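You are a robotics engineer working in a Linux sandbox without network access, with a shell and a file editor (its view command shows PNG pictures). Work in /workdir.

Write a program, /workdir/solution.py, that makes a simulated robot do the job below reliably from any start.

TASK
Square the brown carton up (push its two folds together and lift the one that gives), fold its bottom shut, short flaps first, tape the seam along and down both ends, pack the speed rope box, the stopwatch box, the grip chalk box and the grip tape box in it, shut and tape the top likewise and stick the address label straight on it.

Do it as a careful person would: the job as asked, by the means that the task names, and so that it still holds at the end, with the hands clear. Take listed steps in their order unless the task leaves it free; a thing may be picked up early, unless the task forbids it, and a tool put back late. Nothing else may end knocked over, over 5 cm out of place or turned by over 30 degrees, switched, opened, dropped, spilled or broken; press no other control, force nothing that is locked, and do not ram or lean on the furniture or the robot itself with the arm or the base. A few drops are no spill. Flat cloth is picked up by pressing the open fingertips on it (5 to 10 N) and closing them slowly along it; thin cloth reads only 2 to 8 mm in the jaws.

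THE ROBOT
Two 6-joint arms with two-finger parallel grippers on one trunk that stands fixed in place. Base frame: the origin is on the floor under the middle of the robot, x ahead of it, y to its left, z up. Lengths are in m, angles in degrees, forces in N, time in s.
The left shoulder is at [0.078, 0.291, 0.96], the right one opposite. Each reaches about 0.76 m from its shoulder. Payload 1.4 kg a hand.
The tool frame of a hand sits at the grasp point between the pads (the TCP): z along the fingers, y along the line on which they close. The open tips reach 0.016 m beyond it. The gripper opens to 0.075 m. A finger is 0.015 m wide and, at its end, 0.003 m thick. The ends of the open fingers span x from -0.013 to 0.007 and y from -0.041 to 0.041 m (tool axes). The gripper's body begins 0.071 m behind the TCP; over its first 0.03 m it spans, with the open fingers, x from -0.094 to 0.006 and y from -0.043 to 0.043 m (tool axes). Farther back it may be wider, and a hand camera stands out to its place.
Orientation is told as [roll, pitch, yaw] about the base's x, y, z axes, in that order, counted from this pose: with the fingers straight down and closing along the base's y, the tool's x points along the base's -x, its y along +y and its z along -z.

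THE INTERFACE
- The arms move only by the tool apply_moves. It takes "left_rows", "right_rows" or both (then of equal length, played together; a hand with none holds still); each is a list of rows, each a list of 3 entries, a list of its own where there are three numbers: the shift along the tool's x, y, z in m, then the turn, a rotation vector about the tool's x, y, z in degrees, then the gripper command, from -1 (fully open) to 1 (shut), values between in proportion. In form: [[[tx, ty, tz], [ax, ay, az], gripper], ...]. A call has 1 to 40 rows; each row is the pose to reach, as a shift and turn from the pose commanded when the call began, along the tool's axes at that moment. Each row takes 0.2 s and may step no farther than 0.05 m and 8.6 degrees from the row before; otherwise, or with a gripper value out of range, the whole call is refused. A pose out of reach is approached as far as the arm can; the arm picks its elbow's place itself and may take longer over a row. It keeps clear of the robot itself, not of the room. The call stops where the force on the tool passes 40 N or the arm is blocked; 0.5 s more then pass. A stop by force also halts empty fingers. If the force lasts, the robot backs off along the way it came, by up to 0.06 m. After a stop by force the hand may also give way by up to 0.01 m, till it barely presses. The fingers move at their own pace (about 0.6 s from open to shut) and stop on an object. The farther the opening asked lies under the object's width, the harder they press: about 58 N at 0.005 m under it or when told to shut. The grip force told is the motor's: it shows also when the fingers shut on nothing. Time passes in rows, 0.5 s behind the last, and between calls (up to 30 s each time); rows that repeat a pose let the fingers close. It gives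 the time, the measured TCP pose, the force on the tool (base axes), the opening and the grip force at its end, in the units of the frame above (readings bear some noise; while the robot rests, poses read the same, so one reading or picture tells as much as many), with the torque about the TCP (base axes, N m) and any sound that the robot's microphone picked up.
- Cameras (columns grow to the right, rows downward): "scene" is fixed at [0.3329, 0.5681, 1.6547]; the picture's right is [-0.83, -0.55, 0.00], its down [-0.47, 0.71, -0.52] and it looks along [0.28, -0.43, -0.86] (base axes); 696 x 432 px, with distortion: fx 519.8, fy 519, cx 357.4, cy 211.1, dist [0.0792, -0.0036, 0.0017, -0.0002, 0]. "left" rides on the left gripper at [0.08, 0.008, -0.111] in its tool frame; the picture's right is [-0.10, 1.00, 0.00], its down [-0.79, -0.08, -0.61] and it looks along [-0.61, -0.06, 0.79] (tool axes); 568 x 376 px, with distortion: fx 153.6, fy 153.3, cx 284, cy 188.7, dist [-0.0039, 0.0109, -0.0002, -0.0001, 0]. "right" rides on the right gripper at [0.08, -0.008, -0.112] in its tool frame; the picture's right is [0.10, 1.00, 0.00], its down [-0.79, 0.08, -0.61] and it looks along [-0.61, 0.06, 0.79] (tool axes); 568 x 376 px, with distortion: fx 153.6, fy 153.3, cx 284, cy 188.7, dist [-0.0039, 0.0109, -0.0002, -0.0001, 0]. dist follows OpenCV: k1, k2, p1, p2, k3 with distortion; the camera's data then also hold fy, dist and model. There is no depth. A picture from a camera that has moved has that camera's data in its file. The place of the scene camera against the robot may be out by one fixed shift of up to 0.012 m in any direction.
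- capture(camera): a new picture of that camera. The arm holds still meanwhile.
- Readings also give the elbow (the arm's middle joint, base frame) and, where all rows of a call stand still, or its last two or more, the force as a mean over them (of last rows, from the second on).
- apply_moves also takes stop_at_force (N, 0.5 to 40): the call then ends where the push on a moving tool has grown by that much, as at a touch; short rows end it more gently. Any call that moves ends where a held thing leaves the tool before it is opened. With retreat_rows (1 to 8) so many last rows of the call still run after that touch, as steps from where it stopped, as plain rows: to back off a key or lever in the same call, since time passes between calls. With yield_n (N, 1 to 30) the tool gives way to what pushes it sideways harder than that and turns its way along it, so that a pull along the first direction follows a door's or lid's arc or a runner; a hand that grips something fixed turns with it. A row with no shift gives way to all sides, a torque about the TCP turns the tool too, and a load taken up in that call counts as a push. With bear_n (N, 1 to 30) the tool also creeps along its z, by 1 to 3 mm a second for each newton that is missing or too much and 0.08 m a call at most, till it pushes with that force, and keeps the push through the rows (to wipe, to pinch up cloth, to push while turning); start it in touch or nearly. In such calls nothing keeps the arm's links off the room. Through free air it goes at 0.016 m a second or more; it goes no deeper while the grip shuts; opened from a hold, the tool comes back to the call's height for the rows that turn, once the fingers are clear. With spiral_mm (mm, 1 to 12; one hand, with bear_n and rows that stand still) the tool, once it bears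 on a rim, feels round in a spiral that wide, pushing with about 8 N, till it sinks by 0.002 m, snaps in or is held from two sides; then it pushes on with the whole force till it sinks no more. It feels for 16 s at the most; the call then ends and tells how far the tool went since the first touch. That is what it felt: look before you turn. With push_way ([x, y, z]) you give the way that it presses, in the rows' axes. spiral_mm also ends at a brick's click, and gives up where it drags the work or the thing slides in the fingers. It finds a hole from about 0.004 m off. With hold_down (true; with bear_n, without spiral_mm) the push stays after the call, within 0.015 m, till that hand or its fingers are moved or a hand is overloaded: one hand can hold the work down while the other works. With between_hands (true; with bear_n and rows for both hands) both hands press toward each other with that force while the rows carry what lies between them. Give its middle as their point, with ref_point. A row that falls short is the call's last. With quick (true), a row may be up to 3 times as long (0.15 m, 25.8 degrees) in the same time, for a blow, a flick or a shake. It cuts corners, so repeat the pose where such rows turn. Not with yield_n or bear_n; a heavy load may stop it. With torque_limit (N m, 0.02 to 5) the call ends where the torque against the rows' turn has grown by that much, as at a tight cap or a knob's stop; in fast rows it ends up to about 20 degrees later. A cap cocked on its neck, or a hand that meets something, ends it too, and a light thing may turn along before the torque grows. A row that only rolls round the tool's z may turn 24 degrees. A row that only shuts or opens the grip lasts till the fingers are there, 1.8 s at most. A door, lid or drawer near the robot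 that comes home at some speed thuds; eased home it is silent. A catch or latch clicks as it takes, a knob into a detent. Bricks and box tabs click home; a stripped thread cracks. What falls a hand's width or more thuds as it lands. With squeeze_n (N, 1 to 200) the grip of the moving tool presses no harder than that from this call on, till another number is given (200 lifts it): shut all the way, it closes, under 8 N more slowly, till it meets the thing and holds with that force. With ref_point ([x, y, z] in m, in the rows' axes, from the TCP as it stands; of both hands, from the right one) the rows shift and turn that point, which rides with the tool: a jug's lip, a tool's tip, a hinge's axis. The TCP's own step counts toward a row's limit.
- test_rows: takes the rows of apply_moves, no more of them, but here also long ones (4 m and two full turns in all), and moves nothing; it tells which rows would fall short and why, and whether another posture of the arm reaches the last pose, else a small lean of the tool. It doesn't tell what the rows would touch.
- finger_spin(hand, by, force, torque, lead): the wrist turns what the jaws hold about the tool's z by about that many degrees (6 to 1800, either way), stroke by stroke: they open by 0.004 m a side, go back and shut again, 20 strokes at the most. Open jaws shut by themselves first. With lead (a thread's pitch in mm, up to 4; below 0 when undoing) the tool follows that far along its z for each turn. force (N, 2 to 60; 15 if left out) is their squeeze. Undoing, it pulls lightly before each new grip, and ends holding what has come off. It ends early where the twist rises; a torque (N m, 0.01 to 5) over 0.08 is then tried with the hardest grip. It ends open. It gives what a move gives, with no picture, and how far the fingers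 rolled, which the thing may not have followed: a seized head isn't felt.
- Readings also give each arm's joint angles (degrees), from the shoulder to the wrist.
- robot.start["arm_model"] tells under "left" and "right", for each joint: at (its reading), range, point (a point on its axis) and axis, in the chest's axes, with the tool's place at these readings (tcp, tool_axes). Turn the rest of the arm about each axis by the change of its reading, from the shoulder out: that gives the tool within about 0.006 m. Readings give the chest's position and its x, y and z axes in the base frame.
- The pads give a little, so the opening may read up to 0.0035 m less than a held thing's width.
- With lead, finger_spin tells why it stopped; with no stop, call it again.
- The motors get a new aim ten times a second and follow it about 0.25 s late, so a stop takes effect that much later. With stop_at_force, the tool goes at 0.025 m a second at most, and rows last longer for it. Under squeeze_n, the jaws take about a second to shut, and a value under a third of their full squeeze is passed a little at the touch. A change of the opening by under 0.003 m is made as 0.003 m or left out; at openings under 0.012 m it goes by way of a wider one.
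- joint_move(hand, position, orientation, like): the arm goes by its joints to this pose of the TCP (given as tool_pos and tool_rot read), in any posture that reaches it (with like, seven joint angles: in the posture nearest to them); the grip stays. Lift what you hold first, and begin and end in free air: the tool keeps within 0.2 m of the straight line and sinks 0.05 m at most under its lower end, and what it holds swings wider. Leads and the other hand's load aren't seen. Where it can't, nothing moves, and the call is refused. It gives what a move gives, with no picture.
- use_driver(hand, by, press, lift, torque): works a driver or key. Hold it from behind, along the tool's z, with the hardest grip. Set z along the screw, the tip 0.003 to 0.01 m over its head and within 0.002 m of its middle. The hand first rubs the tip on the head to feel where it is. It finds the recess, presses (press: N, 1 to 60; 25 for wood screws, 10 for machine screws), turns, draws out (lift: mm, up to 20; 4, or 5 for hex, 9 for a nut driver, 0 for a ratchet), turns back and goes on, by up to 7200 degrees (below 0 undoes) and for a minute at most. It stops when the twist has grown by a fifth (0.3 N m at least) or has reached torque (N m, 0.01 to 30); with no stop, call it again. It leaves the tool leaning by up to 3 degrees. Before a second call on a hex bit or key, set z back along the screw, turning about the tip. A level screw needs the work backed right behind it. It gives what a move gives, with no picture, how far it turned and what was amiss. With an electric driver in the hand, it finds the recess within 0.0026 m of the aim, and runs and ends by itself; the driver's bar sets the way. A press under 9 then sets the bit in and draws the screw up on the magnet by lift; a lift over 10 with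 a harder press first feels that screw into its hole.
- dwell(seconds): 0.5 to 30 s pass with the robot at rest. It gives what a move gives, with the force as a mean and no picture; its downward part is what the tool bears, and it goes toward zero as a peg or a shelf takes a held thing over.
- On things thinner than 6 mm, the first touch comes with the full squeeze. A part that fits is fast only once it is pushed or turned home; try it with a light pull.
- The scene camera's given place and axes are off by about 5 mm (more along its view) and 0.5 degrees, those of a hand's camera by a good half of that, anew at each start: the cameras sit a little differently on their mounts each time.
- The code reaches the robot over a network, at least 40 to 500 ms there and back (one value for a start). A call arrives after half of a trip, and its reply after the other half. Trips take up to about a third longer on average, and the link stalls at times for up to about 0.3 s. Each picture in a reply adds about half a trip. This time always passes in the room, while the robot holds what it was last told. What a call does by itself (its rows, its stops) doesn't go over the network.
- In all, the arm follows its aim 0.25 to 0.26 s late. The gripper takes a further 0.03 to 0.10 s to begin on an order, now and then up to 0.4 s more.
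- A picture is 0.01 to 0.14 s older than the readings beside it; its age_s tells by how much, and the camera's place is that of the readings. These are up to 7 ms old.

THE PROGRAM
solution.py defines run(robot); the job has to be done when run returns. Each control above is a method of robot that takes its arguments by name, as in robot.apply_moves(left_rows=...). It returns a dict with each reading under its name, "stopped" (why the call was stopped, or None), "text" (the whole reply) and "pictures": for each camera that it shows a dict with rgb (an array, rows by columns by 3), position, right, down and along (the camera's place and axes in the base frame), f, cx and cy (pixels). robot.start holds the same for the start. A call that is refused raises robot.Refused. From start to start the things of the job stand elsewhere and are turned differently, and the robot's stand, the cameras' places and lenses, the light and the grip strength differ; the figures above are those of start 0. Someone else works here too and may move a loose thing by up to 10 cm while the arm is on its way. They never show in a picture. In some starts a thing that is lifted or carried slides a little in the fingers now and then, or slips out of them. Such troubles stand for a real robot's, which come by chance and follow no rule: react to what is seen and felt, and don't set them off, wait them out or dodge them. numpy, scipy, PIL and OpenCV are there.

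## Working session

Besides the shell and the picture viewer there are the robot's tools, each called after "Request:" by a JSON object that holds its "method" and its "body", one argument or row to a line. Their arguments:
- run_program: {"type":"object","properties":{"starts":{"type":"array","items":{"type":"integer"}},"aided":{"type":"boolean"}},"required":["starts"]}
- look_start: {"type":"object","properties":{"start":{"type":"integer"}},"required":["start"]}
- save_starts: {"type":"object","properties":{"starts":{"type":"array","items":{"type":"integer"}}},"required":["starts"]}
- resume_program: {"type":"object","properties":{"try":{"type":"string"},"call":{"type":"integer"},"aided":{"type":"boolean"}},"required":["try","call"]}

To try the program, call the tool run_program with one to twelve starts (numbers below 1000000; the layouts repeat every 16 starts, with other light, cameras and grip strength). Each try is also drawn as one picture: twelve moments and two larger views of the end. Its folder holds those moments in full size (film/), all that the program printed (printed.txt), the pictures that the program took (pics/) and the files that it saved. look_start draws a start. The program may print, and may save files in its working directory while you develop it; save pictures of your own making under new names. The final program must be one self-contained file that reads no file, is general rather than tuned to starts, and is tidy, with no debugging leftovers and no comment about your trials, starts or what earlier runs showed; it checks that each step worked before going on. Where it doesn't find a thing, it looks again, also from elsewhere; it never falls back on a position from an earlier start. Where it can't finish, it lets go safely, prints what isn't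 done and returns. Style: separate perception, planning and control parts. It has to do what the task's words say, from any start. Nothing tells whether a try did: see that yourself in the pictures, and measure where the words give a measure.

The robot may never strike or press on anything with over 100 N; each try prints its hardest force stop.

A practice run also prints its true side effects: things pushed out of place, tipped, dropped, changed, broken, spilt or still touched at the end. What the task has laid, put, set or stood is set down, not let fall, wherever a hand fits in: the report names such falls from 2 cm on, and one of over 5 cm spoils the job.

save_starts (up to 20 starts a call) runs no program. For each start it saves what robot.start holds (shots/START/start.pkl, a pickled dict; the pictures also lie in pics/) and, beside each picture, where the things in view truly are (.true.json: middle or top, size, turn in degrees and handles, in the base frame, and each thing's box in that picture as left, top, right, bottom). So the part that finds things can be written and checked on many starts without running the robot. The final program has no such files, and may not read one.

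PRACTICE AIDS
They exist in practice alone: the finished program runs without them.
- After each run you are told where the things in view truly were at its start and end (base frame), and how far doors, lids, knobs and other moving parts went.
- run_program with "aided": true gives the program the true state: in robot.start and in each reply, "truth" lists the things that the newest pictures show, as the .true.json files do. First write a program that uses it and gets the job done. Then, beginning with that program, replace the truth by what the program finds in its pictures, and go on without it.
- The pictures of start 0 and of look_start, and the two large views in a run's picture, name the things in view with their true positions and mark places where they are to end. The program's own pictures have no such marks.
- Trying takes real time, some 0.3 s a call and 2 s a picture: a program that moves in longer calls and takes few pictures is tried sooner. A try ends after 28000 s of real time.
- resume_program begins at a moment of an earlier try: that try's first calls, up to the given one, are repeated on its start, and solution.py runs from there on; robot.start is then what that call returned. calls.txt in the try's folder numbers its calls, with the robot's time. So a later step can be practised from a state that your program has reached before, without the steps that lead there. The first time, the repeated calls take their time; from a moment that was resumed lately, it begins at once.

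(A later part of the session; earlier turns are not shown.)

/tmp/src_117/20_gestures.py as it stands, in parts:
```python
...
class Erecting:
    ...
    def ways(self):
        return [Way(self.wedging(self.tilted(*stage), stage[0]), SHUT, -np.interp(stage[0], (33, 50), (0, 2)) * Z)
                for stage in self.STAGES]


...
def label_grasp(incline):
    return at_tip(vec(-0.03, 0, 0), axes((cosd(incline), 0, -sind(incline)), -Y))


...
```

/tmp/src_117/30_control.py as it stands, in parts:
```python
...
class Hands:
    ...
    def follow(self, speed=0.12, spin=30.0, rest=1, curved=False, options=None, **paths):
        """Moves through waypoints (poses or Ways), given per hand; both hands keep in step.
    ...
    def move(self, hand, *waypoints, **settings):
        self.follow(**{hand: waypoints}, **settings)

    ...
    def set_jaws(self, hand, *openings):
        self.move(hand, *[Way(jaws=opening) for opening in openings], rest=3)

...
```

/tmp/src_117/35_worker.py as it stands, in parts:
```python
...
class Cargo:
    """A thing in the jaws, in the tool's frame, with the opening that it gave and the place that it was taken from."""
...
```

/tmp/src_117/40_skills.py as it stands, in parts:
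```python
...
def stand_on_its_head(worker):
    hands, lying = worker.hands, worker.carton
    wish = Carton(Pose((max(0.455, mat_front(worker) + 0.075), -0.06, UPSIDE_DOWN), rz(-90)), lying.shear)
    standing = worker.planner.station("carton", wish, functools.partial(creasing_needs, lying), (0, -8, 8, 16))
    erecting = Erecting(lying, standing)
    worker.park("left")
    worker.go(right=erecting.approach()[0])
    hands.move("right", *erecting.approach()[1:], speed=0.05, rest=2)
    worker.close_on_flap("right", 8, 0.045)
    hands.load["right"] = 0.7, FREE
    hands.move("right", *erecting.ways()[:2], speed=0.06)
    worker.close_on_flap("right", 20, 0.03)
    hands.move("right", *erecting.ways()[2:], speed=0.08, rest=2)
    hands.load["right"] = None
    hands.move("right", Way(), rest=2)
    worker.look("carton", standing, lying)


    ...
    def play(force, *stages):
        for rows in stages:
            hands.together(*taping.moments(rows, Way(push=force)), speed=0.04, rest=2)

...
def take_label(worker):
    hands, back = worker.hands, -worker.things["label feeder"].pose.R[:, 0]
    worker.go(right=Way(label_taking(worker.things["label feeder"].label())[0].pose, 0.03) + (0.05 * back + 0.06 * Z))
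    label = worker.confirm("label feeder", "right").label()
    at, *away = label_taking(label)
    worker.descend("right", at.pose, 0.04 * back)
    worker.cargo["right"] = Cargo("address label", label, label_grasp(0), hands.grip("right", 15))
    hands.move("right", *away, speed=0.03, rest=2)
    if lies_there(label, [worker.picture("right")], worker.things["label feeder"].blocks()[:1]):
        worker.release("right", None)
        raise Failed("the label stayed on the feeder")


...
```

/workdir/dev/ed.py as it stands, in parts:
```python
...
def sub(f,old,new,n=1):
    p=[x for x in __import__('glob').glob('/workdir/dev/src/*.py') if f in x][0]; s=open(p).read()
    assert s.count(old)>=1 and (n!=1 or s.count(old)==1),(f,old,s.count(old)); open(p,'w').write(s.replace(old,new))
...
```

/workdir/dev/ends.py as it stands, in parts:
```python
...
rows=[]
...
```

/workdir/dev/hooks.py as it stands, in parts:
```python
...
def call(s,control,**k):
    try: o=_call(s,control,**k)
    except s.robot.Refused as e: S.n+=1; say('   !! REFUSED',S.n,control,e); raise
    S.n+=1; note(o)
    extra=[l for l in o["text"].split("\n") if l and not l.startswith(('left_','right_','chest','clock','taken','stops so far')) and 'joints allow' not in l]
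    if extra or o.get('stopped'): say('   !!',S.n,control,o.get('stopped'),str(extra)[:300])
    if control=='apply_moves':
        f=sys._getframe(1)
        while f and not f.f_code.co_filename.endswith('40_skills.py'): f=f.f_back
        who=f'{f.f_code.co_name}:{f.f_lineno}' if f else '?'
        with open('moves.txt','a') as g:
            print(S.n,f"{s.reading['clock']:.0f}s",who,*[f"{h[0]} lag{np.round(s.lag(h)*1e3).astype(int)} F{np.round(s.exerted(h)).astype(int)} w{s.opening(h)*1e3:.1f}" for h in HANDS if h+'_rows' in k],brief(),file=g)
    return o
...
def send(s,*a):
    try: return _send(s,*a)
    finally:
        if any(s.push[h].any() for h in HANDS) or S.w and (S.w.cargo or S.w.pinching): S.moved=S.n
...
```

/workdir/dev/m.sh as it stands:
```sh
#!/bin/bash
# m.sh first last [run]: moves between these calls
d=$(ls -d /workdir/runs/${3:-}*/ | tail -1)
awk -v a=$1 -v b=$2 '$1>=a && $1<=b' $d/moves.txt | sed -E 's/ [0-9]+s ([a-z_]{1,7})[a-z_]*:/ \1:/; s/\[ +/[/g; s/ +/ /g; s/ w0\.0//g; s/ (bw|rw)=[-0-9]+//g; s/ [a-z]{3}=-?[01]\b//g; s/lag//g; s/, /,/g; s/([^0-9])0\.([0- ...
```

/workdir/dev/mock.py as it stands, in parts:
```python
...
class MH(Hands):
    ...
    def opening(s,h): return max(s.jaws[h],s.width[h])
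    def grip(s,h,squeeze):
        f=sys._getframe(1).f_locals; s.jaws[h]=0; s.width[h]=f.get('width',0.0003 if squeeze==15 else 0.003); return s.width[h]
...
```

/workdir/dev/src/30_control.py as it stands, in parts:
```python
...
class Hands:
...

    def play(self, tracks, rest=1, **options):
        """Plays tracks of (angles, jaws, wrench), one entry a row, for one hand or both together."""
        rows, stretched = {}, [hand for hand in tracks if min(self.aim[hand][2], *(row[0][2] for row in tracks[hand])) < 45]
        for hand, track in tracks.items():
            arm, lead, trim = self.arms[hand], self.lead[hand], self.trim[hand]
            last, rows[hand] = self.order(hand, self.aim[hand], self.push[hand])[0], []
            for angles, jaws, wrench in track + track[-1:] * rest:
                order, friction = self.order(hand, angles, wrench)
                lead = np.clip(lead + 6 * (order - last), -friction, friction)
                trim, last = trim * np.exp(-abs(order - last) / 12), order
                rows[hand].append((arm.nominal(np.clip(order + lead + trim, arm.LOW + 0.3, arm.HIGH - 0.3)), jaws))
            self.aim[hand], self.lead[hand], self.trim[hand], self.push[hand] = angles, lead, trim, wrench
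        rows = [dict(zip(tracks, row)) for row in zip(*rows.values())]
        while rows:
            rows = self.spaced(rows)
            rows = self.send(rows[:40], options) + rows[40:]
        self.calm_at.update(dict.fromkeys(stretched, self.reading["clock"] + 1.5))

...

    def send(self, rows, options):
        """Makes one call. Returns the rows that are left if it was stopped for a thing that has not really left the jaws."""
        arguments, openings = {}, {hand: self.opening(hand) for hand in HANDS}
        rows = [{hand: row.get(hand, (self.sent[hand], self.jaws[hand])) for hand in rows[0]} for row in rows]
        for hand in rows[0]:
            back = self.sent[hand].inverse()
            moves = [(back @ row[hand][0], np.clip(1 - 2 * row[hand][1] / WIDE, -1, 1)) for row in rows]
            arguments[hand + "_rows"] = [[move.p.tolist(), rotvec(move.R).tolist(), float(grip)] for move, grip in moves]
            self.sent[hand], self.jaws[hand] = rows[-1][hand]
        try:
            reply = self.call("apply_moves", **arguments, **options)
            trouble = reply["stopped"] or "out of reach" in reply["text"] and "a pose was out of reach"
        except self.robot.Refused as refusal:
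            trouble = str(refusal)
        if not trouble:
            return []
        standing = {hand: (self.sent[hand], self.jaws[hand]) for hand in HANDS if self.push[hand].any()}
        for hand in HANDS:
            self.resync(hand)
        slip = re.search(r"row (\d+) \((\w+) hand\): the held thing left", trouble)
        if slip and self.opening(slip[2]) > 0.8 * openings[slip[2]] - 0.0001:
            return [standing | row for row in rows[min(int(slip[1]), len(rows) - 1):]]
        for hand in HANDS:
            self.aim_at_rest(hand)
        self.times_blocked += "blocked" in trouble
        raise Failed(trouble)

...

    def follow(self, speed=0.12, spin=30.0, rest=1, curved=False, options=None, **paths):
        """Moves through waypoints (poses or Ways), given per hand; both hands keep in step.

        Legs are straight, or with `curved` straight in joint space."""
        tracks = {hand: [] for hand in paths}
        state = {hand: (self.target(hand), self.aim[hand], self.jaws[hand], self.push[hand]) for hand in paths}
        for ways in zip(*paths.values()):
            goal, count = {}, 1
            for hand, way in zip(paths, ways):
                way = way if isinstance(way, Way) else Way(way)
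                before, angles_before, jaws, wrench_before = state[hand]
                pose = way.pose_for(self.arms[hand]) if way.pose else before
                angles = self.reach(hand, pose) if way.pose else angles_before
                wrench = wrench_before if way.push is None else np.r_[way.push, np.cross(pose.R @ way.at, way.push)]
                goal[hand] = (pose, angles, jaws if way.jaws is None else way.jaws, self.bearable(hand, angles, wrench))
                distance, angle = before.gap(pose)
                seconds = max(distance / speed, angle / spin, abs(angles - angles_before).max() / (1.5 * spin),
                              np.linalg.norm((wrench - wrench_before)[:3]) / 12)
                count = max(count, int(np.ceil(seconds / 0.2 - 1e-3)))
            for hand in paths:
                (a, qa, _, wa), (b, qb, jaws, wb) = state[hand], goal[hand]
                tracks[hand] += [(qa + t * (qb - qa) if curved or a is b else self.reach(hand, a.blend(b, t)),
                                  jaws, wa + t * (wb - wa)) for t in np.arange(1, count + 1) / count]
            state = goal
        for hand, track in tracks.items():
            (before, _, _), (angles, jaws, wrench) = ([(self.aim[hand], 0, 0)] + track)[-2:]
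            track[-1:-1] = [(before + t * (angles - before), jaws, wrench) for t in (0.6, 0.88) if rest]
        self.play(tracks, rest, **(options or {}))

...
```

```bash
cd /workdir/runs; for d in 10[2-6]_* 11[1-6]_*; do [ -f $d/trace.txt ] && grep -h "held thing left" $d/trace.txt | grep -v PRINT | sed -E "s/^/$d /" | cut -c1-200; done; ls | tail -5
```

```text
102_start4    !! 160 apply_moves stopped in row 12 (right hand): the held thing left the tool; the commanded pose is now the measured one ['stopped in row 12 (right hand): the held thing left the tool
102_start4   162 FAILED in break_open: stopped in row 12 (right hand): the held thing left the tool; the commanded pose is now the measured one
102_start6    !! 79 apply_moves stopped in row 21 (right hand): the held thing left the tool; the commanded pose is now the measured one ['stopped in row 21 (right hand): the held thing left the tool;
102_start6   81 FAILED in overbend_folds: stopped in row 21 (right hand): the held thing left the tool; the commanded pose is now the measured one
102_start9    !! 406 apply_moves stopped in row 6 (right hand): the held thing left the tool; the commanded pose is now the measured one ['stopped in row 6 (right hand): the held thing left the tool; 
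102_start9   408 FAILED in put_in: stopped in row 6 (right hand): the held thing left the tool; the commanded pose is now the measured one
103_start11    !! 84 apply_moves stopped in row 20 (right hand): the held thing left the tool; the commanded pose is now the measured one ['stopped in row 20 (right hand): the held thing left the tool
103_start11   86 FAILED in overbend_folds: stopped in row 20 (right hand): the held thing left the tool; the commanded pose is now the measured one
103_start11    !! 521 apply_moves stopped in row 6 (left hand): the held thing left the tool; the commanded pose is now the measured one ['stopped in row 6 (left hand): the held thing left the tool; t
103_start11      523 FAILED in ferry: stopped in row 6 (left hand): the held thing left the tool; the commanded pose is now the measured one
103_start11    !! 807 apply_moves stopped in row 9 (left hand): the held thing left the tool; the commanded pose is now the measured one ['stopped in row 9 (left hand): the held thing left the tool; t
103_start11    809 FAILED in bring_flaps_together: stopped in row 9 (left hand): the held thing left the tool; the commanded pose is now the measured one
103_start11   809 FAILED in hold_flaps_shut: stopped in row 9 (left hand): the held thing left the tool; the commanded pose is now the measured one
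103_start14    !! 786 apply_moves stopped in row 9 (left hand): the held thing left the tool; the commanded pose is now the measured one ['stopped in row 9 (left hand): the held thing left the tool; t
103_start14    788 FAILED in bring_flaps_together: stopped in row 9 (left hand): the held thing left the tool; the commanded pose is now the measured one
103_start14   788 FAILED in hold_flaps_shut: stopped in row 9 (left hand): the held thing left the tool; the commanded pose is now the measured one
103_start15    !! 623 apply_moves stopped in row 9 (left hand): the held thing left the tool; the commanded pose is now the measured one ['stopped in row 9 (left hand): the held thing left the tool; t
103_start15    625 FAILED in bring_flaps_together: stopped in row 9 (left hand): the held thing left the tool; the commanded pose is now the measured one
103_start15   625 FAILED in hold_flaps_shut: stopped in row 9 (left hand): the held thing left the tool; the commanded pose is now the measured one
103_start4    !! 712 apply_moves stopped in row 9 (left hand): the held thing left the tool; the commanded pose is now the measured one ['stopped in row 9 (left hand): the held thing left the tool; th
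103_start4    714 FAILED in bring_flaps_together: stopped in row 9 (left hand): the held thing left the tool; the commanded pose is now the measured one
103_start4   714 FAILED in hold_flaps_shut: stopped in row 9 (left hand): the held thing left the tool; the commanded pose is now the measured one
105_start17    !! 92 apply_moves stopped in row 19 (right hand): the held thing left the tool; the commanded pose is now the measured one ['stopped in row 19 (right hand): the held thing left the tool
105_start17   94 FAILED in overbend_folds: stopped in row 19 (right hand): the held thing left the tool; the commanded pose is now the measured one
105_start17    !! 787 apply_moves stopped in row 7 (right hand): the held thing left the tool; the commanded pose is now the measured one ['stopped in row 7 (right hand): the held thing left the tool;
105_start17   789 FAILED in lay_label: stopped in row 7 (right hand): the held thing left the tool; the commanded pose is now the measured one
105_start19    !! 219 apply_moves stopped in row 6 (right hand): the held thing left the tool; the commanded pose is now the measured one ['stopped in row 6 (right hand): the held thing left the tool;
105_start19     221 FAILED in put_gun: stopped in row 6 (right hand): the held thing left the tool; the commanded pose is now the measured one
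105_start22    !! 94 apply_moves stopped in row 18 (right hand): the held thing left the tool; the commanded pose is now the measured one ['stopped in row 18 (right hand): the held thing left the tool
105_start22   96 FAILED in overbend_folds: stopped in row 18 (right hand): the held thing left the tool; the commanded pose is now the measured one
105_start22    !! 116 apply_moves stopped in row 11 (right hand): the held thing left the tool; the commanded pose is now the measured one ['stopped in row 11 (right hand): the held thing left the too
105_start22   118 FAILED in overbend_folds: stopped in row 11 (right hand): the held thing left the tool; the commanded pose is now the measured one
105_start22    !! 137 apply_moves stopped in row 6 (right hand): the held thing left the tool; the commanded pose is now the measured one ['stopped in row 6 (right hand): the held thing left the tool;
105_start22   139 FAILED in overbend_folds: stopped in row 6 (right hand): the held thing left the tool; the commanded pose is now the measured one
106_start24    !! 418 apply_moves stopped in row 5 (right hand): the held thing left the tool; the commanded pose is now the measured one ['stopped in row 5 (right hand): the held thing left the tool;
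106_start24   420 FAILED in put_in: stopped in row 5 (right hand): the held thing left the tool; the commanded pose is now the measured one
106_start25    !! 134 apply_moves stopped in row 6 (right hand): the held thing left the tool; the commanded pose is now the measured one ['stopped in row 6 (right hand): the held thing left the tool;
106_start25   136 FAILED in stand_on_its_head: stopped in row 6 (right hand): the held thing left the tool; the commanded pose is now the measured one
106_start27    !! 99 apply_moves stopped in row 21 (right hand): the held thing left the tool; the commanded pose is now the measured one ['stopped in row 21 (right hand): the held thing left the tool
106_start28    !! 1054 apply_moves stopped in row 5 (left hand): the held thing left the tool; the commanded pose is now the measured one ['stopped in row 5 (left hand): the held thing left the tool; 
106_start28    !! 1055 joint_move stopped (left hand): the held thing left the tool; the commanded pose is now the measured one ['stopped (left hand): the held thing left the tool; the commanded pose 
106_start28    1056 FAILED in bring_flaps_together: stopped in row 5 (left hand): the held thing left the tool; the commanded pose is now the measured one
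106_start28   1056 FAILED in hold_flaps_shut: stopped in row 5 (left hand): the held thing left the tool; the commanded pose is now the measured one
111_start37    !! 690 apply_moves stopped in row 6 (right hand): the held thing left the tool; the commanded pose is now the measured one ['stopped in row 6 (right hand): the held thing left the tool;
111_start38    !! 96 apply_moves stopped in row 19 (right hand): the held thing left the tool; the commanded pose is now the measured one ['stopped in row 19 (right hand): the held thing left the tool
111_start44    !! 348 apply_moves stopped in row 40 (right hand): the held thing left the tool; the commanded pose is now the measured one ['stopped in row 40 (right hand): the held thing left the too
111_start44   350 FAILED in put_gun: stopped in row 40 (right hand): the held thing left the tool; the commanded pose is now the measured one
111_start44    !! 584 apply_moves stopped in row 6 (right hand): the held thing left the tool; the commanded pose is now the measured one ['stopped in row 6 (right hand): the held thing left the tool;
111_start44   586 FAILED in take_box: stopped in row 6 (right hand): the held thing left the tool; the commanded pose is now the measured one
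112_start49    !! 44 apply_moves stopped in row 5 (right hand): the held thing left the tool; the commanded pose is now the measured one ['stopped in row 5 (right hand): the held thing left the tool; 
112_start49     46 FAILED in ferry: stopped in row 5 (right hand): the held thing left the tool; the commanded pose is now the measured one
112_start49    !! 108 apply_moves stopped in row 21 (right hand): the held thing left the tool; the commanded pose is now the measured one ['stopped in row 21 (right hand): the held thing left the too
112_start50    !! 398 apply_moves stopped in row 6 (right hand): the held thing left the tool; the commanded pose is now the measured one ['stopped in row 6 (right hand): the held thing left the tool;
112_start50   400 FAILED in put_in: stopped in row 6 (right hand): the held thing left the tool; the commanded pose is now the measured one
112_start53    !! 537 apply_moves stopped in row 5 (left hand): the held thing left the tool; the commanded pose is now the measured one ['stopped in row 5 (left hand): the held thing left the tool; t
112_start53      539 FAILED in ferry: stopped in row 5 (left hand): the held thing left the tool; the commanded pose is now the measured one
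112_start58    !! 141 apply_moves stopped in row 21 (right hand): the held thing left the tool; the commanded pose is now the measured one ['stopped in row 21 (right hand): the held thing left the too
116_start81    !! 124 apply_moves stopped in row 21 (right hand): the held thing left the tool; the commanded pose is now the measured one ['stopped in row 21 (right hand): the held thing left the too
116_start89    !! 159 apply_moves stopped in row 6 (right hand): the held thing left the tool; the commanded pose is now the measured one ['stopped in row 6 (right hand): the held thing left the tool;
116_start89   161 FAILED in stand_on_its_head: stopped in row 6 (right hand): the held thing left the tool; the commanded pose is now the measured one
116_start89    !! 369 apply_moves stopped in row 31 (right hand): the held thing left the tool; the commanded pose is now the measured one ['heard: thud', 'stopped in row 31 (right hand): the held thi
116_start89    371 FAILED in put_gun: stopped in row 31 (right hand): the held thing left the tool; the commanded pose is now the measured one
116_start89    !! 524 apply_moves stopped in row 6 (right hand): the held thing left the tool; the commanded pose is now the measured one ['stopped in row 6 (right hand): the held thing left the tool;
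116_start89   526 FAILED in put_in: stopped in row 6 (right hand): the held thing left the tool; the commanded pose is now the measured one
116_start93    !! 525 apply_moves stopped in row 6 (right hand): the held thing left the tool; the commanded pose is now the measured one ['stopped in row 6 (right hand): the held thing left the tool;
116_start93   527 FAILED in take_box: stopped in row 6 (right hand): the held thing left the tool; the commanded pose is now the measured one
116_start93    !! 596 apply_moves stopped in row 9 (left hand): the held thing left the tool; the commanded pose is now the measured one ['stopped in row 9 (left hand): the held thing left the tool; t
116_start93      598 FAILED in ferry: stopped in row 9 (left hand): the held thing left the tool; the commanded pose is now the measured one
118_start96
118_start97
118_start99
119_start104
119_start110
```

```bash
cd /workdir/dev; ./m.sh 155 172 116_start89 | cut -c1-170; echo; ./m.sh 130 146 106_start25 | cut -c1-170; for r in 116_start80 116_start83 116_start94 112_start48 111_start46; do echo $r; grep "stand_o" /workdir/runs/$r/moves.txt | head -0; n=$(grep -m1 "stand_on_its_head" /workdir/runs/$r/trace.txt | awk '{print $1}'); ./m.sh $((n+3)) $((n+8)) $r | cut -c1-150; done
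```

```text
155 stand_o:327 l [3 -2 2] F[-1 0 2] | lw=85
156 stand_o:328 r [2 0 0] F[2 1 -1] w60.1 | lw=85
157 stand_o:329 r [-1 -1 -2] F[0 0 -1] w38.1 | lw=85
158 stand_o:330 r [-1 -3 -6] F[2 2 -3] w27.0 | bbf=-5 lw=84
159 stand_o:332 r [-3 -16 17] F[7 5 -7] w13.0 | bbf=-7 lw=81
162 square_:352 l [0 0 0] F[0 0 0] | bbf=-7 lw=81
163 square_:352 r [0 0 0] F[1 0 -1] w13.0 | bbf=-7 lw=81
164 square_:352 r [0 0 -1] F[0 0 0] w25.1 | bbf=-2 lw=81
165 square_:352 r [1 4 6] F[-1 -1 1] w25.1 | lw=79
166 square_:352 l [2 1 2] F[0 0 1] | lw=79
168 square_:352 r [3 4 5] F[0 0 1] w25.1 | [.406,.022,.724] y-104 t0 lw=79
170 stand_o:327 l [1 -6 -3] F[0 0 -1] | [.406,.022,.724] y-104 t0 lw=79
171 stand_o:328 r [0 0 2] F[0 0 0] w60.1 | [.406,.022,.724] y-104 t0 lw=79
172 stand_o:329 r [-1 -1 0] F[0 0 0] w39.1 | [.406,.022,.724] y-104 t0 lw=79

130 stand_o:305 l [1 1 2] F[-1 0 1] | [.436,.032,.724] y-109 t0 lw=85
131 stand_o:306 r [1 0 3] F[0 0 0] w60.1 | [.436,.032,.724] y-109 t0 lw=85
132 stand_o:307 r [0 -2 -1] F[0 0 0] w37.9 | [.444,.031,.724] y-109 t0 lw=85
133 stand_o:308 r [-4 -4 -6] F[1 1 -2] w25.8 | [.451,.032,.724] y-111 t0 bbf=-7 lw=84
134 stand_o:310 r [-1 -13 18] F[6 5 -6] w12.2 | [.424,.026,.746] y-107 t14 bbf=-8 lw=81
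137 square_:330 l [0 0 0] F[0 0 0] | [.424,.026,.746] y-107 t14 bbf=-8 lw=81
138 square_:330 r [0 0 0] F[0 0 0] w12.0 | [.425,.026,.746] y-107 t14 bbf=-8 lw=81
139 square_:330 r [-1 0 -1] F[0 0 0] w23.9 | [.425,.026,.751] y-107 t14 bbf=-2 lw=81
140 square_:330 r [2 3 6] F[-1 0 1] w23.9 | [.432,.006,.724] y-100 t0 lw=79
141 square_:330 r [2 -2 3] F[0 0 1] w23.9 | [.432,.006,.724] y-100 t0 lw=79
142 square_:330 l [3 2 2] F[1 1 2] | [.432,.006,.724] y-100 t0 lw=79
144 square_:330 l [-1 -2 1] F[0 0 0] | [.432,.006,.724] y-100 t0 lw=79
145 square_:330 r [2 -8 -1] F[1 -1 -1] w23.9 | [.432,.006,.724] y-100 t0 lw=79
116_start80
107 stand_o:329 r [-2 -1 -1] F[-1 0 0] w37.9 | [.501,.029,.724] y-95 t0 lw=85
108 stand_o:330 r [-6 -5 -10] F[0 0 -2] w22.3 | [.509,.032,.725] y-97 t1 bbf=-9 lw=84
109 stand_o:332 r [-5 2 -2] F[-3 -1 1] w9.1 | [.437,.029,.763] y-96 t22 bbf=-9 lw=77
110 stand_o:333 r [-7 0 -13] F[-1 0 -2] w3.1 | [.428,.036,.768] y-96 t25 bbf=-15 lw=75
111 stand_o:334 r [1 -4 -1] F[0 0 -3] w3.1 | [.361,-.001,.844] y-88 t89 lw=78
112 stand_o:336 r [0 -4 -1] F[0 0 -3] w3.1 | [.361,-.001,.844] y-88 t89 lw=78
116_start83
115 stand_o:329 r [0 -1 -2] F[1 1 -1] w38.1 | [.487,.025,.724] y-100 t0 lw=85
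116 stand_o:330 r [-4 -4 -10] F[3 2 -4] w21.8 | [.492,.026,.724] y-101 t1 bbf=-8 lw=84
117 stand_o:332 r [-5 -1 -10] F[1 1 -2] w6.2 | [.411,.027,.767] y-99 t24 bbf=-10 lw=80
118 stand_o:333 r [-7 -1 -15] F[2 2 -4] w3.1 | [.409,.03,.767] y-99 t24 bbf=-16 lw=79
119 stand_o:334 r [0 -3 -6] F[0 0 -3] w2.8 | [.343,.016,.846] y-91 t90 lw=76
120 stand_o:336 r [-1 -2 -6] F[0 0 -4] w2.8 | [.343,.016,.846] y-91 t90 lw=76
116_start94
117 stand_o:329 r [-1 -1 -2] F[-1 -1 1] w37.9 | [.449,-.019,.724] y-88 t0 lw=85
118 stand_o:330 r [-6 -4 -10] F[-2 -1 0] w24.8 | [.456,-.016,.724] y-89 t1 bbf=-8 lw=84
119 stand_o:332 r [-5 -1 -7] F[-2 -1 0] w9.2 | [.396,-.011,.765] y-91 t22 bbf=-8 lw=82
120 stand_o:333 r [-9 -2 -17] F[0 1 -2] w3.4 | [.387,-.008,.77] y-91 t26 bbf=-13 lw=82
121 stand_o:334 r [2 0 -1] F[1 1 -4] w3.2 | [.359,-.004,.844] y-89 t89 lw=84
122 stand_o:336 r [2 0 -1] F[1 1 -4] w3.2 | [.359,-.004,.844] y-89 t89 lw=84
112_start48
96 stand_o:315 r [-1 0 0] F[0 0 0] w38.0 | [.503,.018,.724] y-98 t0 lw=84
97 stand_o:316 r [-6 -4 -9] F[0 0 -2] w25.0 | [.51,.021,.724] y-100 t1 bbf=-8 lw=84
98 stand_o:318 r [-5 2 -6] F[-1 0 0] w9.3 | [.432,.018,.767] y-98 t23 bbf=-8 lw=78
99 stand_o:319 r [-7 1 -15] F[1 2 -3] w3.1 | [.424,.026,.771] y-98 t26 bbf=-14 lw=76
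100 stand_o:320 r [2 1 -2] F[0 1 -4] w3.0 | [.359,-.007,.846] y-89 t89 lw=78
101 stand_o:322 r [2 1 -2] F[0 1 -4] w3.0 | [.359,-.007,.846] y-89 t89 lw=78
111_start46
118 stand_o:311 r [-2 0 -2] F[0 0 0] w38.2 | [.444,-.014,.724] y-86 t0 lw=85
119 stand_o:312 r [-6 -4 -11] F[0 0 -1] w24.1 | [.451,-.011,.724] y-88 t1 bbf=-8 lw=84
120 stand_o:314 r [-5 -1 -7] F[-2 -1 0] w8.6 | [.393,-.007,.764] y-90 t22 bbf=-9 lw=82
121 stand_o:315 r [-10 -2 -18] F[0 1 -2] w3.2 | [.385,-.003,.769] y-91 t25 bbf=-14 lw=81
122 stand_o:316 r [2 -2 -3] F[1 0 -4] w2.9 | [.359,.0,.845] y-88 t89 lw=83
123 stand_o:318 r [2 -2 -3] F[1 0 -4] w2.9 | [.359,.0,.845] y-88 t89 lw=83
```

```bash
cd /workdir/runs; tail -32 118_start104/calls.txt | awk '{printf "%s %s %s %.1f\n",$1,$2,$4,$2-p; p=$2}' | column -c 160; cat 118_start104/printed.txt; for r in 116_start80 116_start88 116_start94 116_start85 116_start93 116_start90 116_start81 116_start83; do n=$(grep -m1 " take_label" /workdir/runs/$r/trace.txt | awk '{print $1}'); echo $r; ../dev/m.sh $((n+3)) $((n+9)) $r | grep take_la | cut -c1-60; done
```

```text
While trying to square the carton up: the fingers slipped off the folds
While trying to square the carton up: stopped in row 6 (right hand): the force on the tool passed its limit at 40 N (the readings are from after the stop); the commanded pose is now the measured one
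While trying to square the carton up: the fingers slipped off the folds
While trying to square the carton up: stopped in row 5 (right hand): the force on the tool passed its limit at 40 N (the readings are from after the stop); the commanded pose is now the measured one
While trying to square the carton up: the fingers slipped off the folds
While trying to fold a long flap: stopped in row 7 (left hand): the held thing left the tool; the commanded pose is now the measured one
While trying to fold a long flap: the left hand cannot reach [0.369, 0.105, 0.847]
While trying to lay the label on: the address label has slipped out of the fingers
While trying to lay the label on: the label feeder has been moved
While trying to lay the label on: the fingers met something
While trying to lay the label on: the fingers met something
While trying to lay the label on: the fingers met something
Stopped: could not lay the label on. Not done: sticking the label on.
116_start80
764 take_la:947 r [1 0 1] F[7 0 -3] w30.0 | label[.783,-.256
765 take_la:947 r [5 -1 8] F[9 0 -4] w30.0 | label[.783,-.25
766 take_la:948 r [-3 -2 -6] F[5 0 -3] w.2 | label[.788,-.25
767 take_la:949 r [2 1 2] F[4 0 -2] w.2 | label[.692,-.279,.
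116_start88
730 take_la:947 r [0 -1 0] F[0 0 0] w29.9 | label[.589,-.188
731 take_la:947 r [2 2 4] F[0 0 1] w29.9 | label[.589,-.188,
732 take_la:948 r [3 2 3] F[1 0 0] w2.1 | label[.589,-.188,.
733 take_la:949 r [2 1 5] F[0 0 0] | label[.498,-.173,.791] 
116_start94
752 take_la:947 r [1 3 0] F[-1 1 0] w30.0 | label[.802,-.301
753 take_la:947 r [0 -1 0] F[0 0 0] w30.0 | label[.802,-.301
754 take_la:947 r [3 3 5] F[-1 1 1] w30.0 | label[.802,-.301
755 take_la:948 r [1 3 1] F[1 0 0] w2.5 | label[.802,-.301,.
756 take_la:949 r [-1 0 0] F[0 0 -1] w.4 | label[.715,-.271,
116_start85
739 take_la:947 r [0 0 1] F[0 0 0] w30.0 | label[.619,-.237,
740 take_la:947 r [4 1 6] F[1 0 0] w30.0 | label[.619,-.237,
741 take_la:948 r [1 -1 2] F[1 0 -1] w3.2 | label[.619,-.237
742 take_la:949 r [2 4 5] F[-1 1 1] w.5 | label[.528,-.217,.
116_start93
812 take_la:947 r [0 -1 0] F[0 0 0] w30.0 | label[.62,-.181,
813 take_la:947 r [3 -1 5] F[1 0 1] w30.0 | label[.62,-.181,
814 take_la:948 r [0 -1 -1] F[1 0 -1] w2.0 | label[.623,-.18
815 take_la:949 r [-2 -1 -1] F[-1 0 0] w.4 | label[.531,-.17
116_start90
788 take_la:947 r [1 0 2] F[0 0 0] w30.0 | label[.737,-.311,
789 take_la:947 r [1 0 2] F[0 0 0] w30.0 | label[.737,-.311,
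790 take_la:947 r [3 -1 4] F[0 0 1] w30.0 | label[.737,-.311
791 take_la:948 r [1 0 -6] F[2 -1 -2] | label[.737,-.311,.8]
792 take_la:949 r [1 -1 3] F[0 0 0] | label[.656,-.268,.793]
116_start81
740 take_la:947 r [2 0 1] F[1 0 0] w29.9 | label[.678,-.369,
741 take_la:947 r [0 -2 0] F[1 -1 0] w29.9 | label[.678,-.36
742 take_la:947 r [1 1 1] F[-1 0 1] w29.9 | label[.678,-.369
743 take_la:947 r [4 -1 7] F[1 0 0] w29.9 | label[.678,-.369
744 take_la:948 r [-3 0 -2] F[-2 0 0] w1.7 | label[.682,-.37
745 take_la:949 r [-2 0 -1] F[0 0 0] w.3 | label[.586,-.363,
116_start83
708 take_la:947 r [1 1 2] F[2 0 -1] w30.0 | label[.746,-.263
709 take_la:947 r [2 2 5] F[0 0 0] w30.0 | label[.746,-.263,
710 take_la:947 r [1 -2 4] F[0 0 0] w30.0 | label[.746,-.263
711 take_la:947 r [-1 1 -2] F[0 0 -1] w30.0 | label[.746,-.2
712 take_la:947 r [4 -2 8] F[1 0 0] w30.0 | label[.746,-.263
713 take_la:948 r [-1 -3 1] F[-3 0 1] w2.5 | label[.748,-.26
714 take_la:949 r [0 -1 1] F[1 0 -1] | label[.656,-.285,.797bash: column: command not found
```

```bash
cd /workdir/dev/src; grep -n "def label_grasp" -A48 20_gestures.py; grep -n "def fit_in_hand" -A22 12_tracking.py;  grep -n "def lies_there" -A14 12_tracking.py; grep -n "class Feeder" -A42 05_models.py
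```

```text
355:def label_grasp(incline):
356-    return at_tip(vec(-0.03, 0, 0), axes((cosd(incline), 0, -sind(incline)), -Y))
357-
358-
359-class Packing:
360-    """The rope lies along the carton's left wall, the other boxes crosswise beside it, the lowest one last and in the middle.
361-
362-    What is packed is given by name, in the carton's frame."""
363-
364-    ORDER = ROPE, CHALK, TAPE, WATCH = "speed rope box", "grip chalk box", "grip tape box", "stopwatch box"
365-    PLACES = dict(zip(ORDER, ((-0.012, 0.008, 0), (0.037, -0.023, -90), (-0.037, -0.031, -90), (0, -0.033, -90))))
366-    FLOOR, TIPS = Carton.FLOOR, -0.011
367-
368-    def __init__(self, carton, packed=None):
369-        self.frame, self.packed = carton.pose, packed or {}
370-        self.level = max([0.036] + [box.corners()[:, 2].max() - self.FLOOR for box in self.packed.values()])
371-
372-    @classmethod
373-    def grasp(cls, box):
374-        """Off the box's middle, so that the hand passes between the spread flaps."""
375-        if box.name == cls.ROPE:
376-            return box_grasp(box, -0.045, 0.014, 8)
377-        return box_grasp(box, cls.PLACES[box.name][1] - cls.TIPS, 0.012, -9)
378-
379-    def room_beside_rope(self):
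380-        if self.ROPE not in self.packed:
381-            return Carton.WIDTH
382-        return self.packed[self.ROPE].corners()[:, 1].min() + (Carton.WIDTH - Carton.BOARD) / 2
383-
384-    def gap(self):
385-        """The middle and the width of the room between the two outer boxes."""
386-        if self.TAPE not in self.packed or self.CHALK not in self.packed:
387-            return 0.0, 0.0
388-        near, far = self.packed[self.TAPE].corners()[:, 0].max(), self.packed[self.CHALK].corners()[:, 0].min()
389-        return np.clip((near + far) / 2, -0.02, 0.02), far - near
390-
391-    def place(self, box, height=0.0, share=1.0, aside=0.0):
392-        x, y, yaw = self.PLACES[box.name]
393-        x += self.gap()[0] * (box.name == self.WATCH)
394-        return self.frame @ Pose((share * x, y + aside, self.FLOOR + box.size[2] / 2 + height), rz(yaw))
395-
396-    def descent(self, box, grasp):
397-        """Waypoints from above the flaps to the floor; the last but one is just above the other boxes."""
398-        aside = 0.017 * (box.name != self.ROPE)
399-        stages = ((0.18, 0.5, aside), (0.1, 0.7, aside), (self.level + 0.014, 1, aside), (self.level + 0.01, 1, 0), (0.005, 1, 0))
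400-        return [Way(self.place(box, *stage) @ grasp, SHUT, loose=True) for stage in stages]
401-
402-    def crosswise(self, y, z, lean=-9.0, jaws=None, x=0.0):
403-        return Way(self.frame @ at_tip(vec(x, y, self.FLOOR + z), from_rpy(0, lean, -90)), jaws, loose=True)
66:def fit_in_hand(thing, tool, views, others):
67-    """A thing, given in the tool's frame, where it has slid to between the jaws; None if the views do not show it."""
68-    def slid(x, y, z, *turn):
69-        return Pose((x, y, z), rotation(turn)) @ thing.pose
70-
71-    found = fit(lambda *x: thing.but(pose=tool @ slid(*x), sliding=x), thing.PLAY, views, others, 0.016)
72-    return found.but(pose=slid(*np.multiply(found.sliding, (1, 0, 1, 0, 1, 0)))) if found.support > 0.2 else None
73-
74-
75-def lies_there(thing, views, others):
76-    """Whether the views plainly show the thing where it is taken to be."""
77-    found = refit(thing, views, others)
78-    return found.support > 0.4 and found.filled > 0.5
79-
80-
81-def tape_track(carton, stretch):
82-    """Rows of points across the tape's way, and their normals: the near end wall (below -0.103), the top, the far one."""
83-    along, across = np.meshgrid(np.arange(*stretch, 0.005), (-0.058, -0.045, -0.008, 0.008, 0.045, 0.058), indexing="ij")
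84-    down = np.maximum(0, abs(along) - 0.103)
85-    points = np.stack([np.clip(along, -0.103, 0.103), across, 0.05 - down], -1)
86-    return carton.pose.at(points), np.where(down[:, :1] > 0, np.sign(along[:, :1]) * X, Z) @ carton.pose.R.T
87-
88-
75:def lies_there(thing, views, others):
76-    """Whether the views plainly show the thing where it is taken to be."""
77-    found = refit(thing, views, others)
78-    return found.support > 0.4 and found.filled > 0.5
79-
80-
81-def tape_track(carton, stretch):
82-    """Rows of points across the tape's way, and their normals: the near end wall (below -0.103), the top, the far one."""
83-    along, across = np.meshgrid(np.arange(*stretch, 0.005), (-0.058, -0.045, -0.008, 0.008, 0.045, 0.058), indexing="ij")
84-    down = np.maximum(0, abs(along) - 0.103)
85-    points = np.stack([np.clip(along, -0.103, 0.103), across, 0.05 - down], -1)
86-    return carton.pose.at(points), np.where(down[:, :1] > 0, np.sign(along[:, :1]) * X, Z) @ carton.pose.R.T
87-
88-
89-def bare_length(carton, views, hiding):
198:class Feeder(Thing):
199-    """The label feeder with its label: x points away from the side on which the label stands out."""
200-
201-    SIZE, SUPPORT = vec(0.107, 0.117, 0.073), 0.15
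202-
203-    def label(self):
204-        return Label(self.pose @ Pose((-0.045, 0, self.SIZE[2] / 2 + 0.001)))
205-
206-    def blocks(self):
207-        return [Block(self.pose, self.SIZE, "dark")] + self.label().blocks()
208-
209-    def marks(self):
210-        return [Block(self.pose @ Pose((-0.05, 0, -0.012)), (0.004, 0.115, 0.048), "dark")] + self.label().blocks()
211-
212-
213-class Placard(Thing):
214-    """The leaning sheet with the instructions, seen from the middle of its foot. It is known by its brown drawings."""
215-
216-    DRAWINGS = [(0.153, 0.22), (0.05, 0.228), (-0.052, 0.23), (-0.152, 0.23), (0.153, 0.138), (0.053, 0.14), (-0.05, 0.13),
217-                (0.11, 0.052), (-0.1, 0.046)]
218-
219-    def blocks(self):
220-        return [Block(self.pose @ Pose(FREE, ry(30)) @ Pose((0, y, z)), (0.002, 0.05, 0.05), "drawing") for y, z in self.DRAWINGS]
221-
222-    def hull(self):
223-        return [Block(self.pose @ Pose(FREE, ry(30)) @ Pose((0.01, 0, 0.152)), (0.03, 0.43, 0.31))]
224-
225-
226-class Carton(Thing):
227-    """The carton, seen from the middle of its walls: x along the long walls, z toward the end that is worked on.
228-
229-    Walls and flaps count 0 (+x, short), 1 (+y, long), 2 (-x, short), 3 (-y, long). `shear` is the angle between the
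230-    walls (90: square); a flap's angle is 0 in line with its wall and 90 when shut."""
231-
232-    LENGTH, WIDTH, FLAP, BOARD = 0.202, 0.152, 0.075, 0.0037
233-    HINGE = (0.044, 0.048, 0.044, 0.048)
234-    FLOOR, WEIGHT = -0.043, 0.9
235-    taped = False
236-
237-    def __init__(self, pose, shear=90.0, upper=(0, 0, 0, 0), lower=(0, 0, 0, 0)):
238-        super().__init__(pose)
239-        self.shear, self.upper, self.lower = shear, tuple(upper), tuple(lower)
240-
```

```bash
cd /workdir/dev; cat > /tmp/e1.py <<'E'
from ed import *
sub('30_control','def play(self, tracks, rest=1, **options):','def play(self, tracks, rest, keeps, options):')
sub('30_control','rows = self.send(rows[:40], options) + rows[40:]','rows = self.send(rows[:40], keeps, options) + rows[40:]')
sub('30_control','def send(self, rows, options):','def send(self, rows, keeps, options):')
sub('30_control','> 0.8 * openings[slip[2]] - 0.0001','> keeps * openings[slip[2]] - 0.0001')
sub('30_control','def follow(self, speed=0.12, spin=30.0, rest=1, curved=False, options=None, **paths):','def follow(self, speed=0.12, spin=30.0, rest=1, curved=False, keeps=0.8, options=None, **paths):')
sub('30_control','''Legs are straight, or with `curved` straight in joint space."""''','''Legs are straight, or with `curved` straight in joint space. A thing counts as held while the jaws keep the share `keeps`
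        of their opening."""''')
sub('30_control','self.play(tracks, rest, **(options or {}))','self.play(tracks, rest, keeps, options or {})')
sub('40_skills','hands.move("right", *erecting.ways()[:2], speed=0.06)','hands.move("right", *erecting.ways()[:2], speed=0.06, keeps=0.08)')
sub('40_skills','hands.move("right", *erecting.ways()[2:], speed=0.08, rest=2)','hands.move("right", *erecting.ways()[2:], speed=0.08, rest=2, keeps=0.2)')
sub('40_skills','''    worker.cargo["right"] = Cargo("address label", label, label_grasp(0), hands.grip("right", 15))
    hands.move("right", *away, speed=0.03, rest=2)
''','''    hands.grip("right", 15)
    hands.set_jaws("right", SHUT)
    worker.cargo["right"] = Cargo("address label", label, label_grasp(0), width=0)
    hands.move("right", *away, speed=0.03, rest=2, keeps=0)
''')
E
python /tmp/e1.py 2>&1 || PYTHONPATH=. python /tmp/e1.py; grep -n "\.play(\|\.send(" src/*.py hooks.py mock.py; python ends.py 118; sed -n 420,640p src/40_skills.py
```

```text
Traceback (most recent call last):
  File "/tmp/e1.py", line 1, in <module>
    from ed import *
ModuleNotFoundError: No module named 'ed'
src/30_control.py:114:            rows = self.send(rows[:40], keeps, options) + rows[40:]
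src/30_control.py:190:        self.play(tracks, rest, keeps, options or {})
none /workdir/runs/118_start101/
none /workdir/runs/118_start108/
none /workdir/runs/118_start110/
        worker.unpinch(hand, 0.06 * Z - 0.02 * SIDE[hand] * Y, (0.015, 0.03, 0.045, 0.06))
        worker.look("carton")
    carton = worker.carton
    square, start, aside = carton.sheared(90, held), carton.upper[wall], max(carton.upper[::2]) < 25
    push = short_flap_push(square, hand)
    first = short_flap_push(carton.sheared(85, held), hand, ASIDE) if aside else push

    def ease_off(path, *angles):
        hands.together(*[{hand: path.way(angle), holder: Way(push=-2 * Z)} for angle in angles], speed=0.05)

    worker.go(**{hand: first.way(start, gap=0.06, beyond=0.04 * (start < 30))})
    hands.move(hand, first.way(start, gap=0.018), speed=0.06)
    hands.settle(hand)
    if aside:
        if swing(hands, {hand: first}, start, 50, holder, 0.4)[hand] < 33:
            ease_off(first, start)
            hands.move(hand, first.way(start, gap=0.04))
            return let_tube_relax(worker, holder)
        start = 26
        ease_off(first, 35, start)
        hands.move(hand, first.way(start, gap=0.012), push.way(start, gap=0.012), speed=0.06, rest=2)
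    swing(hands, {hand: push}, start, 140, holder)
    ease_off(push, 110, 90, 75)
    hands.move(hand, push.way(70, gap=0.06))
    worker.things["carton"] = square
    look_at_flaps(worker, {wall: 80})


def let_tube_relax(worker, holder):
    """Lifted off the mat, a tube that has been sheared too far springs back."""
    hands, carton = worker.hands, worker.carton
    hands.move(holder, Way(hands.target(holder)) + 0.02 * Z, Way(hands.target(holder), push=-2 * Z), speed=0.05, rest=2)
    worker.look("carton", *[carton.sheared(shear, 2 - SIDE[holder]) for shear in (80, 90, 100)], flaps={0: (0, 20), 2: (0, 20)})


def press_top_short_flaps(worker):
    """The hands fold the short flaps against each other; on one that is folded already, a hand holds the carton in place."""
    hands, pushes = worker.hands, top_short_flap_pushes(worker.carton)
    starts = {hand: worker.carton.upper[1 - SIDE[hand]] for hand in HANDS}
    holder = next((hand for hand in HANDS if starts[hand] > 45), None)
    worker.go(**{hand: push.way(starts[hand], gap=0.025) + 0.06 * Z for hand, push in pushes.items()})
    hands.together({hand: push.way(starts[hand], gap=0.012) for hand, push in pushes.items()}, speed=0.06, rest=2)
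    hands.settle(*HANDS, within=0.004)
    if holder:
        hands.move(holder, pushes[holder].way(80, 0.15), pushes[holder].way(105, 0.3), speed=0.04)
    swing(hands, {hand: push for hand, push in pushes.items() if hand != holder}, min(starts.values()), 128, holder)
    hands.together(*[flaps_pushed(pushes, angle) for angle in (105, 85, 70)], speed=0.05)
    hands.together(flaps_pushed(pushes, 65, gap=0.05))
    look_at_flaps(worker, {0: 74, 2: 74})


def turned_flap(carton, wall, angle):
    pose = end_pinch(carton, wall, angle)
    return Way(pose, push=-4 * Z * (angle > 0), at=pose.local(carton.pose.at(-0.075, 0, 0.05)))


def end_pinching(carton, wall):
    """The left hand's pose at the end of a long flap as it stands, and from where it comes."""
    angle = carton.upper[wall]
    back = 0.045 * carton.hinge(wall).R @ rx(-angle) @ Z - 0.03 * carton.pose.R[:, 0] * (angle > -30)
    return end_pinch(carton, wall, angle), back


def turn_long_flap(worker, wall, bend):
    """The left hand turns a long flap over the short ones and keeps hold; for the first, the right hand holds these down."""
    hands, carton, start = worker.hands, worker.carton, worker.carton.upper[wall]
    worker.pinch("left", *end_pinching(carton, wall))
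    if start < -10:
        hands.move("left", *[turned_flap(carton, wall, angle) for angle in np.linspace(start, 0, 6)[1:]], spin=20, rest=2)
    if wall == 1:
        worker.things["carton"] = carton.folded({wall: max(start, 0)})
        worker.go(right=presser(carton) + 0.1 * Z)
        hands.move("right", presser(carton) + 0.03 * Z, presser(carton).pushing(-3 * Z), speed=0.06, rest=3)
    for angles in ((5, 10, 20), (30, 40), (50, 56, bend)):
        hands.move("left", *[turned_flap(carton, wall, max(angle, start)) for angle in angles], spin=20, rest=3)
    if wall == 1:
        hands.move("right", presser(carton) + (0.02 * Z - 0.01 * carton.pose.R[:, 1]), presser(carton) + 0.08 * Z, speed=0.08)
    worker.things["carton"] = carton.folded({wall: bend})


def crease_long_flap(worker, wall):
    """Let go, a long flap springs back by half of its greatest bend."""
    hands, carton = worker.hands, worker.carton
    turn_long_flap(worker, wall, 68)
    if wall == 1:
        hands.move("right", presser(carton) + (0.1 * Z - 0.15 * carton.pose.R[:, 1]), speed=0.08)
    hands.move("left", turned_flap(carton, wall, 38).pushing(FREE), spin=25, rest=2)
    worker.unpinch("left", 0.02 * Z - 0.055 * carton.pose.R[:, 0], (0.012, 0.025))
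    worker.things["carton"] = carton
    look_at_flaps(worker, {wall: 34, 0: 86, 2: 86})


def crease_spread_flap(worker):
    """A flap that has been spread springs back so far that it has to be shut all the way, to keep the short flaps down.

    The right fingertip takes it over from the left hand."""
    hands, carton, push = worker.hands, worker.carton, covering_push(worker.carton)
    turn_long_flap(worker, 1, 60)
    hands.move("right", push.way(57, gap=0.03), push.way(57), push.way(57, 0.18), speed=0.06, rest=2)
    worker.unpinch("left", off_the_end(carton, hands.target("left")), (0.012,))
    hands.move("right", push.way(70, 0.3), push.way(80, 0.35), push.way(92, 0.48), speed=0.04, rest=2)
    hands.move("right", push.way(70, 0.1), push.way(50), push.way(30), push.way(30, gap=0.02, beyond=0.04), speed=0.05)
    worker.things["carton"] = carton
    look_at_flaps(worker, {1: 28, 0: 84, 2: 84})


def flap_shutting(carton, hand):
    """A fingertip's way from above to a creased long flap, and on with it until it is shut."""
    push, start = long_flap_pushes(carton)[hand], min(carton.upper[2 + SIDE[hand]], 70) - 3
    shutting = [push.way(start + share * (92 - start), 0.5 * share) for share in np.linspace(0.1, 1, 6)]
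    return [push.way(start, gap=0.015) + 0.04 * Z, push.way(start, gap=0.012)] + shutting


def flap_scooping(carton):
    """The right fingertip's way in under the last flap."""
    push, angle = long_flap_pushes(carton)["right"], carton.upper[3]
    return [push.way(angle - 38, beyond=0.04), push.way(angle - 38), push.way(angle - 15)]


def crease_last_flap(worker):
    """The right fingertip brings the last flap up and over; the left one presses the first flap shut and so holds the carton."""
    hands, carton, pushes = worker.hands, worker.carton, long_flap_pushes(worker.carton)
    (above, before, touching, *shutting), (outside, under, at) = flap_shutting(carton, "left"), flap_scooping(carton)
    worker.go(left=above, right=outside)
    hands.together({"left": before, "right": under}, {"left": touching, "right": at}, speed=0.05)
    swing(hands, {"right": pushes["right"]}, min(carton.upper[3] - 15, -20), -5, most=0.25)
    hands.move("left", *shutting, speed=0.04, rest=2)
    if hands.lag("left")[2] > 0.008 or swing(hands, {"right": pushes["right"]}, -5, 88, most=0.45)["right"] < 65:
        raise Failed("the flap did not go down")
    hands.together(flaps_pushed(pushes, 92, 0.48), speed=0.04, rest=3)
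    hands.together(flaps_pushed(pushes, 70, 0.1), flaps_pushed(pushes, 50), flaps_pushed(pushes, 30), speed=0.05)
    hands.together(shifted(flaps_pushed(pushes, 28, gap=0.03), 0.02 * Z))
    look_at_flaps(worker, {1: 37, 3: 31})


def press_long_flaps(worker):
    hands, pushes = worker.hands, long_flap_pushes(worker.carton)
    start = min(worker.carton.upper[1::2]) - 3
    worker.go(**shifted(flaps_pushed(pushes, start, gap=0.015), 0.04 * Z))
    hands.together(flaps_pushed(pushes, start, gap=0.012), speed=0.06, rest=2)
    for angle, moment in ((start + 7, 0.1), (max(45, start + 15), 0.25), (60, 0.32), (75, 0.33), (92, 0.4)):
        hands.together(flaps_pushed(pushes, angle, moment), speed=0.04)
    hands.together(flaps_pushed(pushes, 70), flaps_pushed(pushes, 50), speed=0.05)
    hands.together(shifted(flaps_pushed(pushes, 45, gap=0.03), 0.02 * Z))
    look_at_flaps(worker, {1: 48, 3: 48})


def taping_needs(carton):
    taping = Taping(carton, GUN_TAPING_GRASP)
    first, second = [Taping.APPROACH[1], Taping.FIRST_HALF[-1]], [Taping.SECOND_HALF[1], Taping.LAST_WALL[-1], Taping.CUT[-1]]
    guns = [Gun(taping.way(*row).pose @ GUN_TAPING_GRASP.inverse()) for row in Taping.APPROACH + Taping.leaving(62)[:1]]
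    return [carton] + guns, taping.moments(second, steadying(carton)) + taping.moments(first, astride(carton, 90))


def sealing_needs(carton, bend):
    shapes, moments = taping_needs(carton)
    moments += [{"left": Way(end_pinch(carton, 1, angle), SHUT), "right": presser(carton)} for angle in (0, bend)]
    return shapes, moments + [flaps_pushed(long_flap_pushes(carton), angle) for angle in (28, 92)]


def sealing_place(worker):
    return worker.carton.put(max(0.487, mat_front(worker) + 0.09), -0.065, -31)


def crease_bottom_flaps(worker):
    for wall in (1, 3):
        worker.until(lambda: worker.carton.upper[wall] > 18, lambda: crease_long_flap(worker, wall), "fold a long flap")


def crease_top_flaps(worker):
    worker.until(lambda: worker.carton.upper[1] > 18, lambda: crease_spread_flap(worker), "fold a long flap")
    worker.until(lambda: worker.carton.upper[3] > 22, lambda: crease_last_flap(worker), "fold the last flap")


def fold_bottom(worker):
    for hand, side in SIDE.items():
        worker.until(lambda: worker.carton.upper[1 - side] > 62, lambda: crease_short_flap(worker, hand), "fold a short flap", 5)

    def hold(carton):
        return {"left": Way(side_pinch(carton, "left", 3), SHUT)}

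    def needs(carton):
        shapes, moments = sealing_needs(carton, 68)
        return shapes, moments + [{"left": Way(end_pinch(carton, 3, angle), SHUT)} for angle in (0, 68)] + [hold(carton)]

    bring(worker, sealing_place(worker), needs, functools.partial(tow, holds=[hold], weight=0), SEALING_TURNS, 1)
    crease_bottom_flaps(worker)
    worker.until(lambda: min(worker.carton.upper[1::2]) > 41, lambda: press_long_flaps(worker), "press the long flaps down")


def top_folding_needs(carton):
    shapes, moments = sealing_needs(carton, 60)
    short, (spread, back), turned = top_short_flap_pushes(carton), end_pinching(carton, 1), end_pinch(carton, 1, 60)
    moments += [flaps_pushed(short, 0, gap=0.012), flaps_pushed(short, 128), {"left": Way(spread, SHUT)},
                {"left": Way(spread, 0.05) + back}]
    moments += [{"left": Way(turned) + shift, "right": covering_push(carton).way(57)}
                for shift in (FREE, off_the_end(carton, turned))]
    moments += [{"left": astride(carton, 25, True), "right": long_flap_pushes(carton)["right"].way(90)}]
    return shapes, moments + [{"right": way} for way in flap_scooping(carton)[:2] + [Way(towing_pinch(carton), SHUT)]]


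def fold_top(worker):
    bring(worker, sealing_place(worker), top_folding_needs, tow_upright, SEALING_TURNS, 1)
    worker.until(lambda: min(worker.carton.upper[::2]) > 50, lambda: press_top_short_flaps(worker), "fold the short flaps")
    crease_top_flaps(worker)


# =====================================================================================
# The job: taping
# =====================================================================================

GUN_JAWS, GUN_HANDLE = 0.06, 0.0217


def take_gun(worker, grasp):
    if "right" not in worker.cargo:
        worker.pick("right", "tape gun", Way(grasp, GUN_JAWS), GUN_HANDLE, 200, -(worker.things["tape gun"].pose @ grasp).R[:, 2])


def put_gun(worker, place):
    worker.carry("right", place, GUN_JAWS)
```

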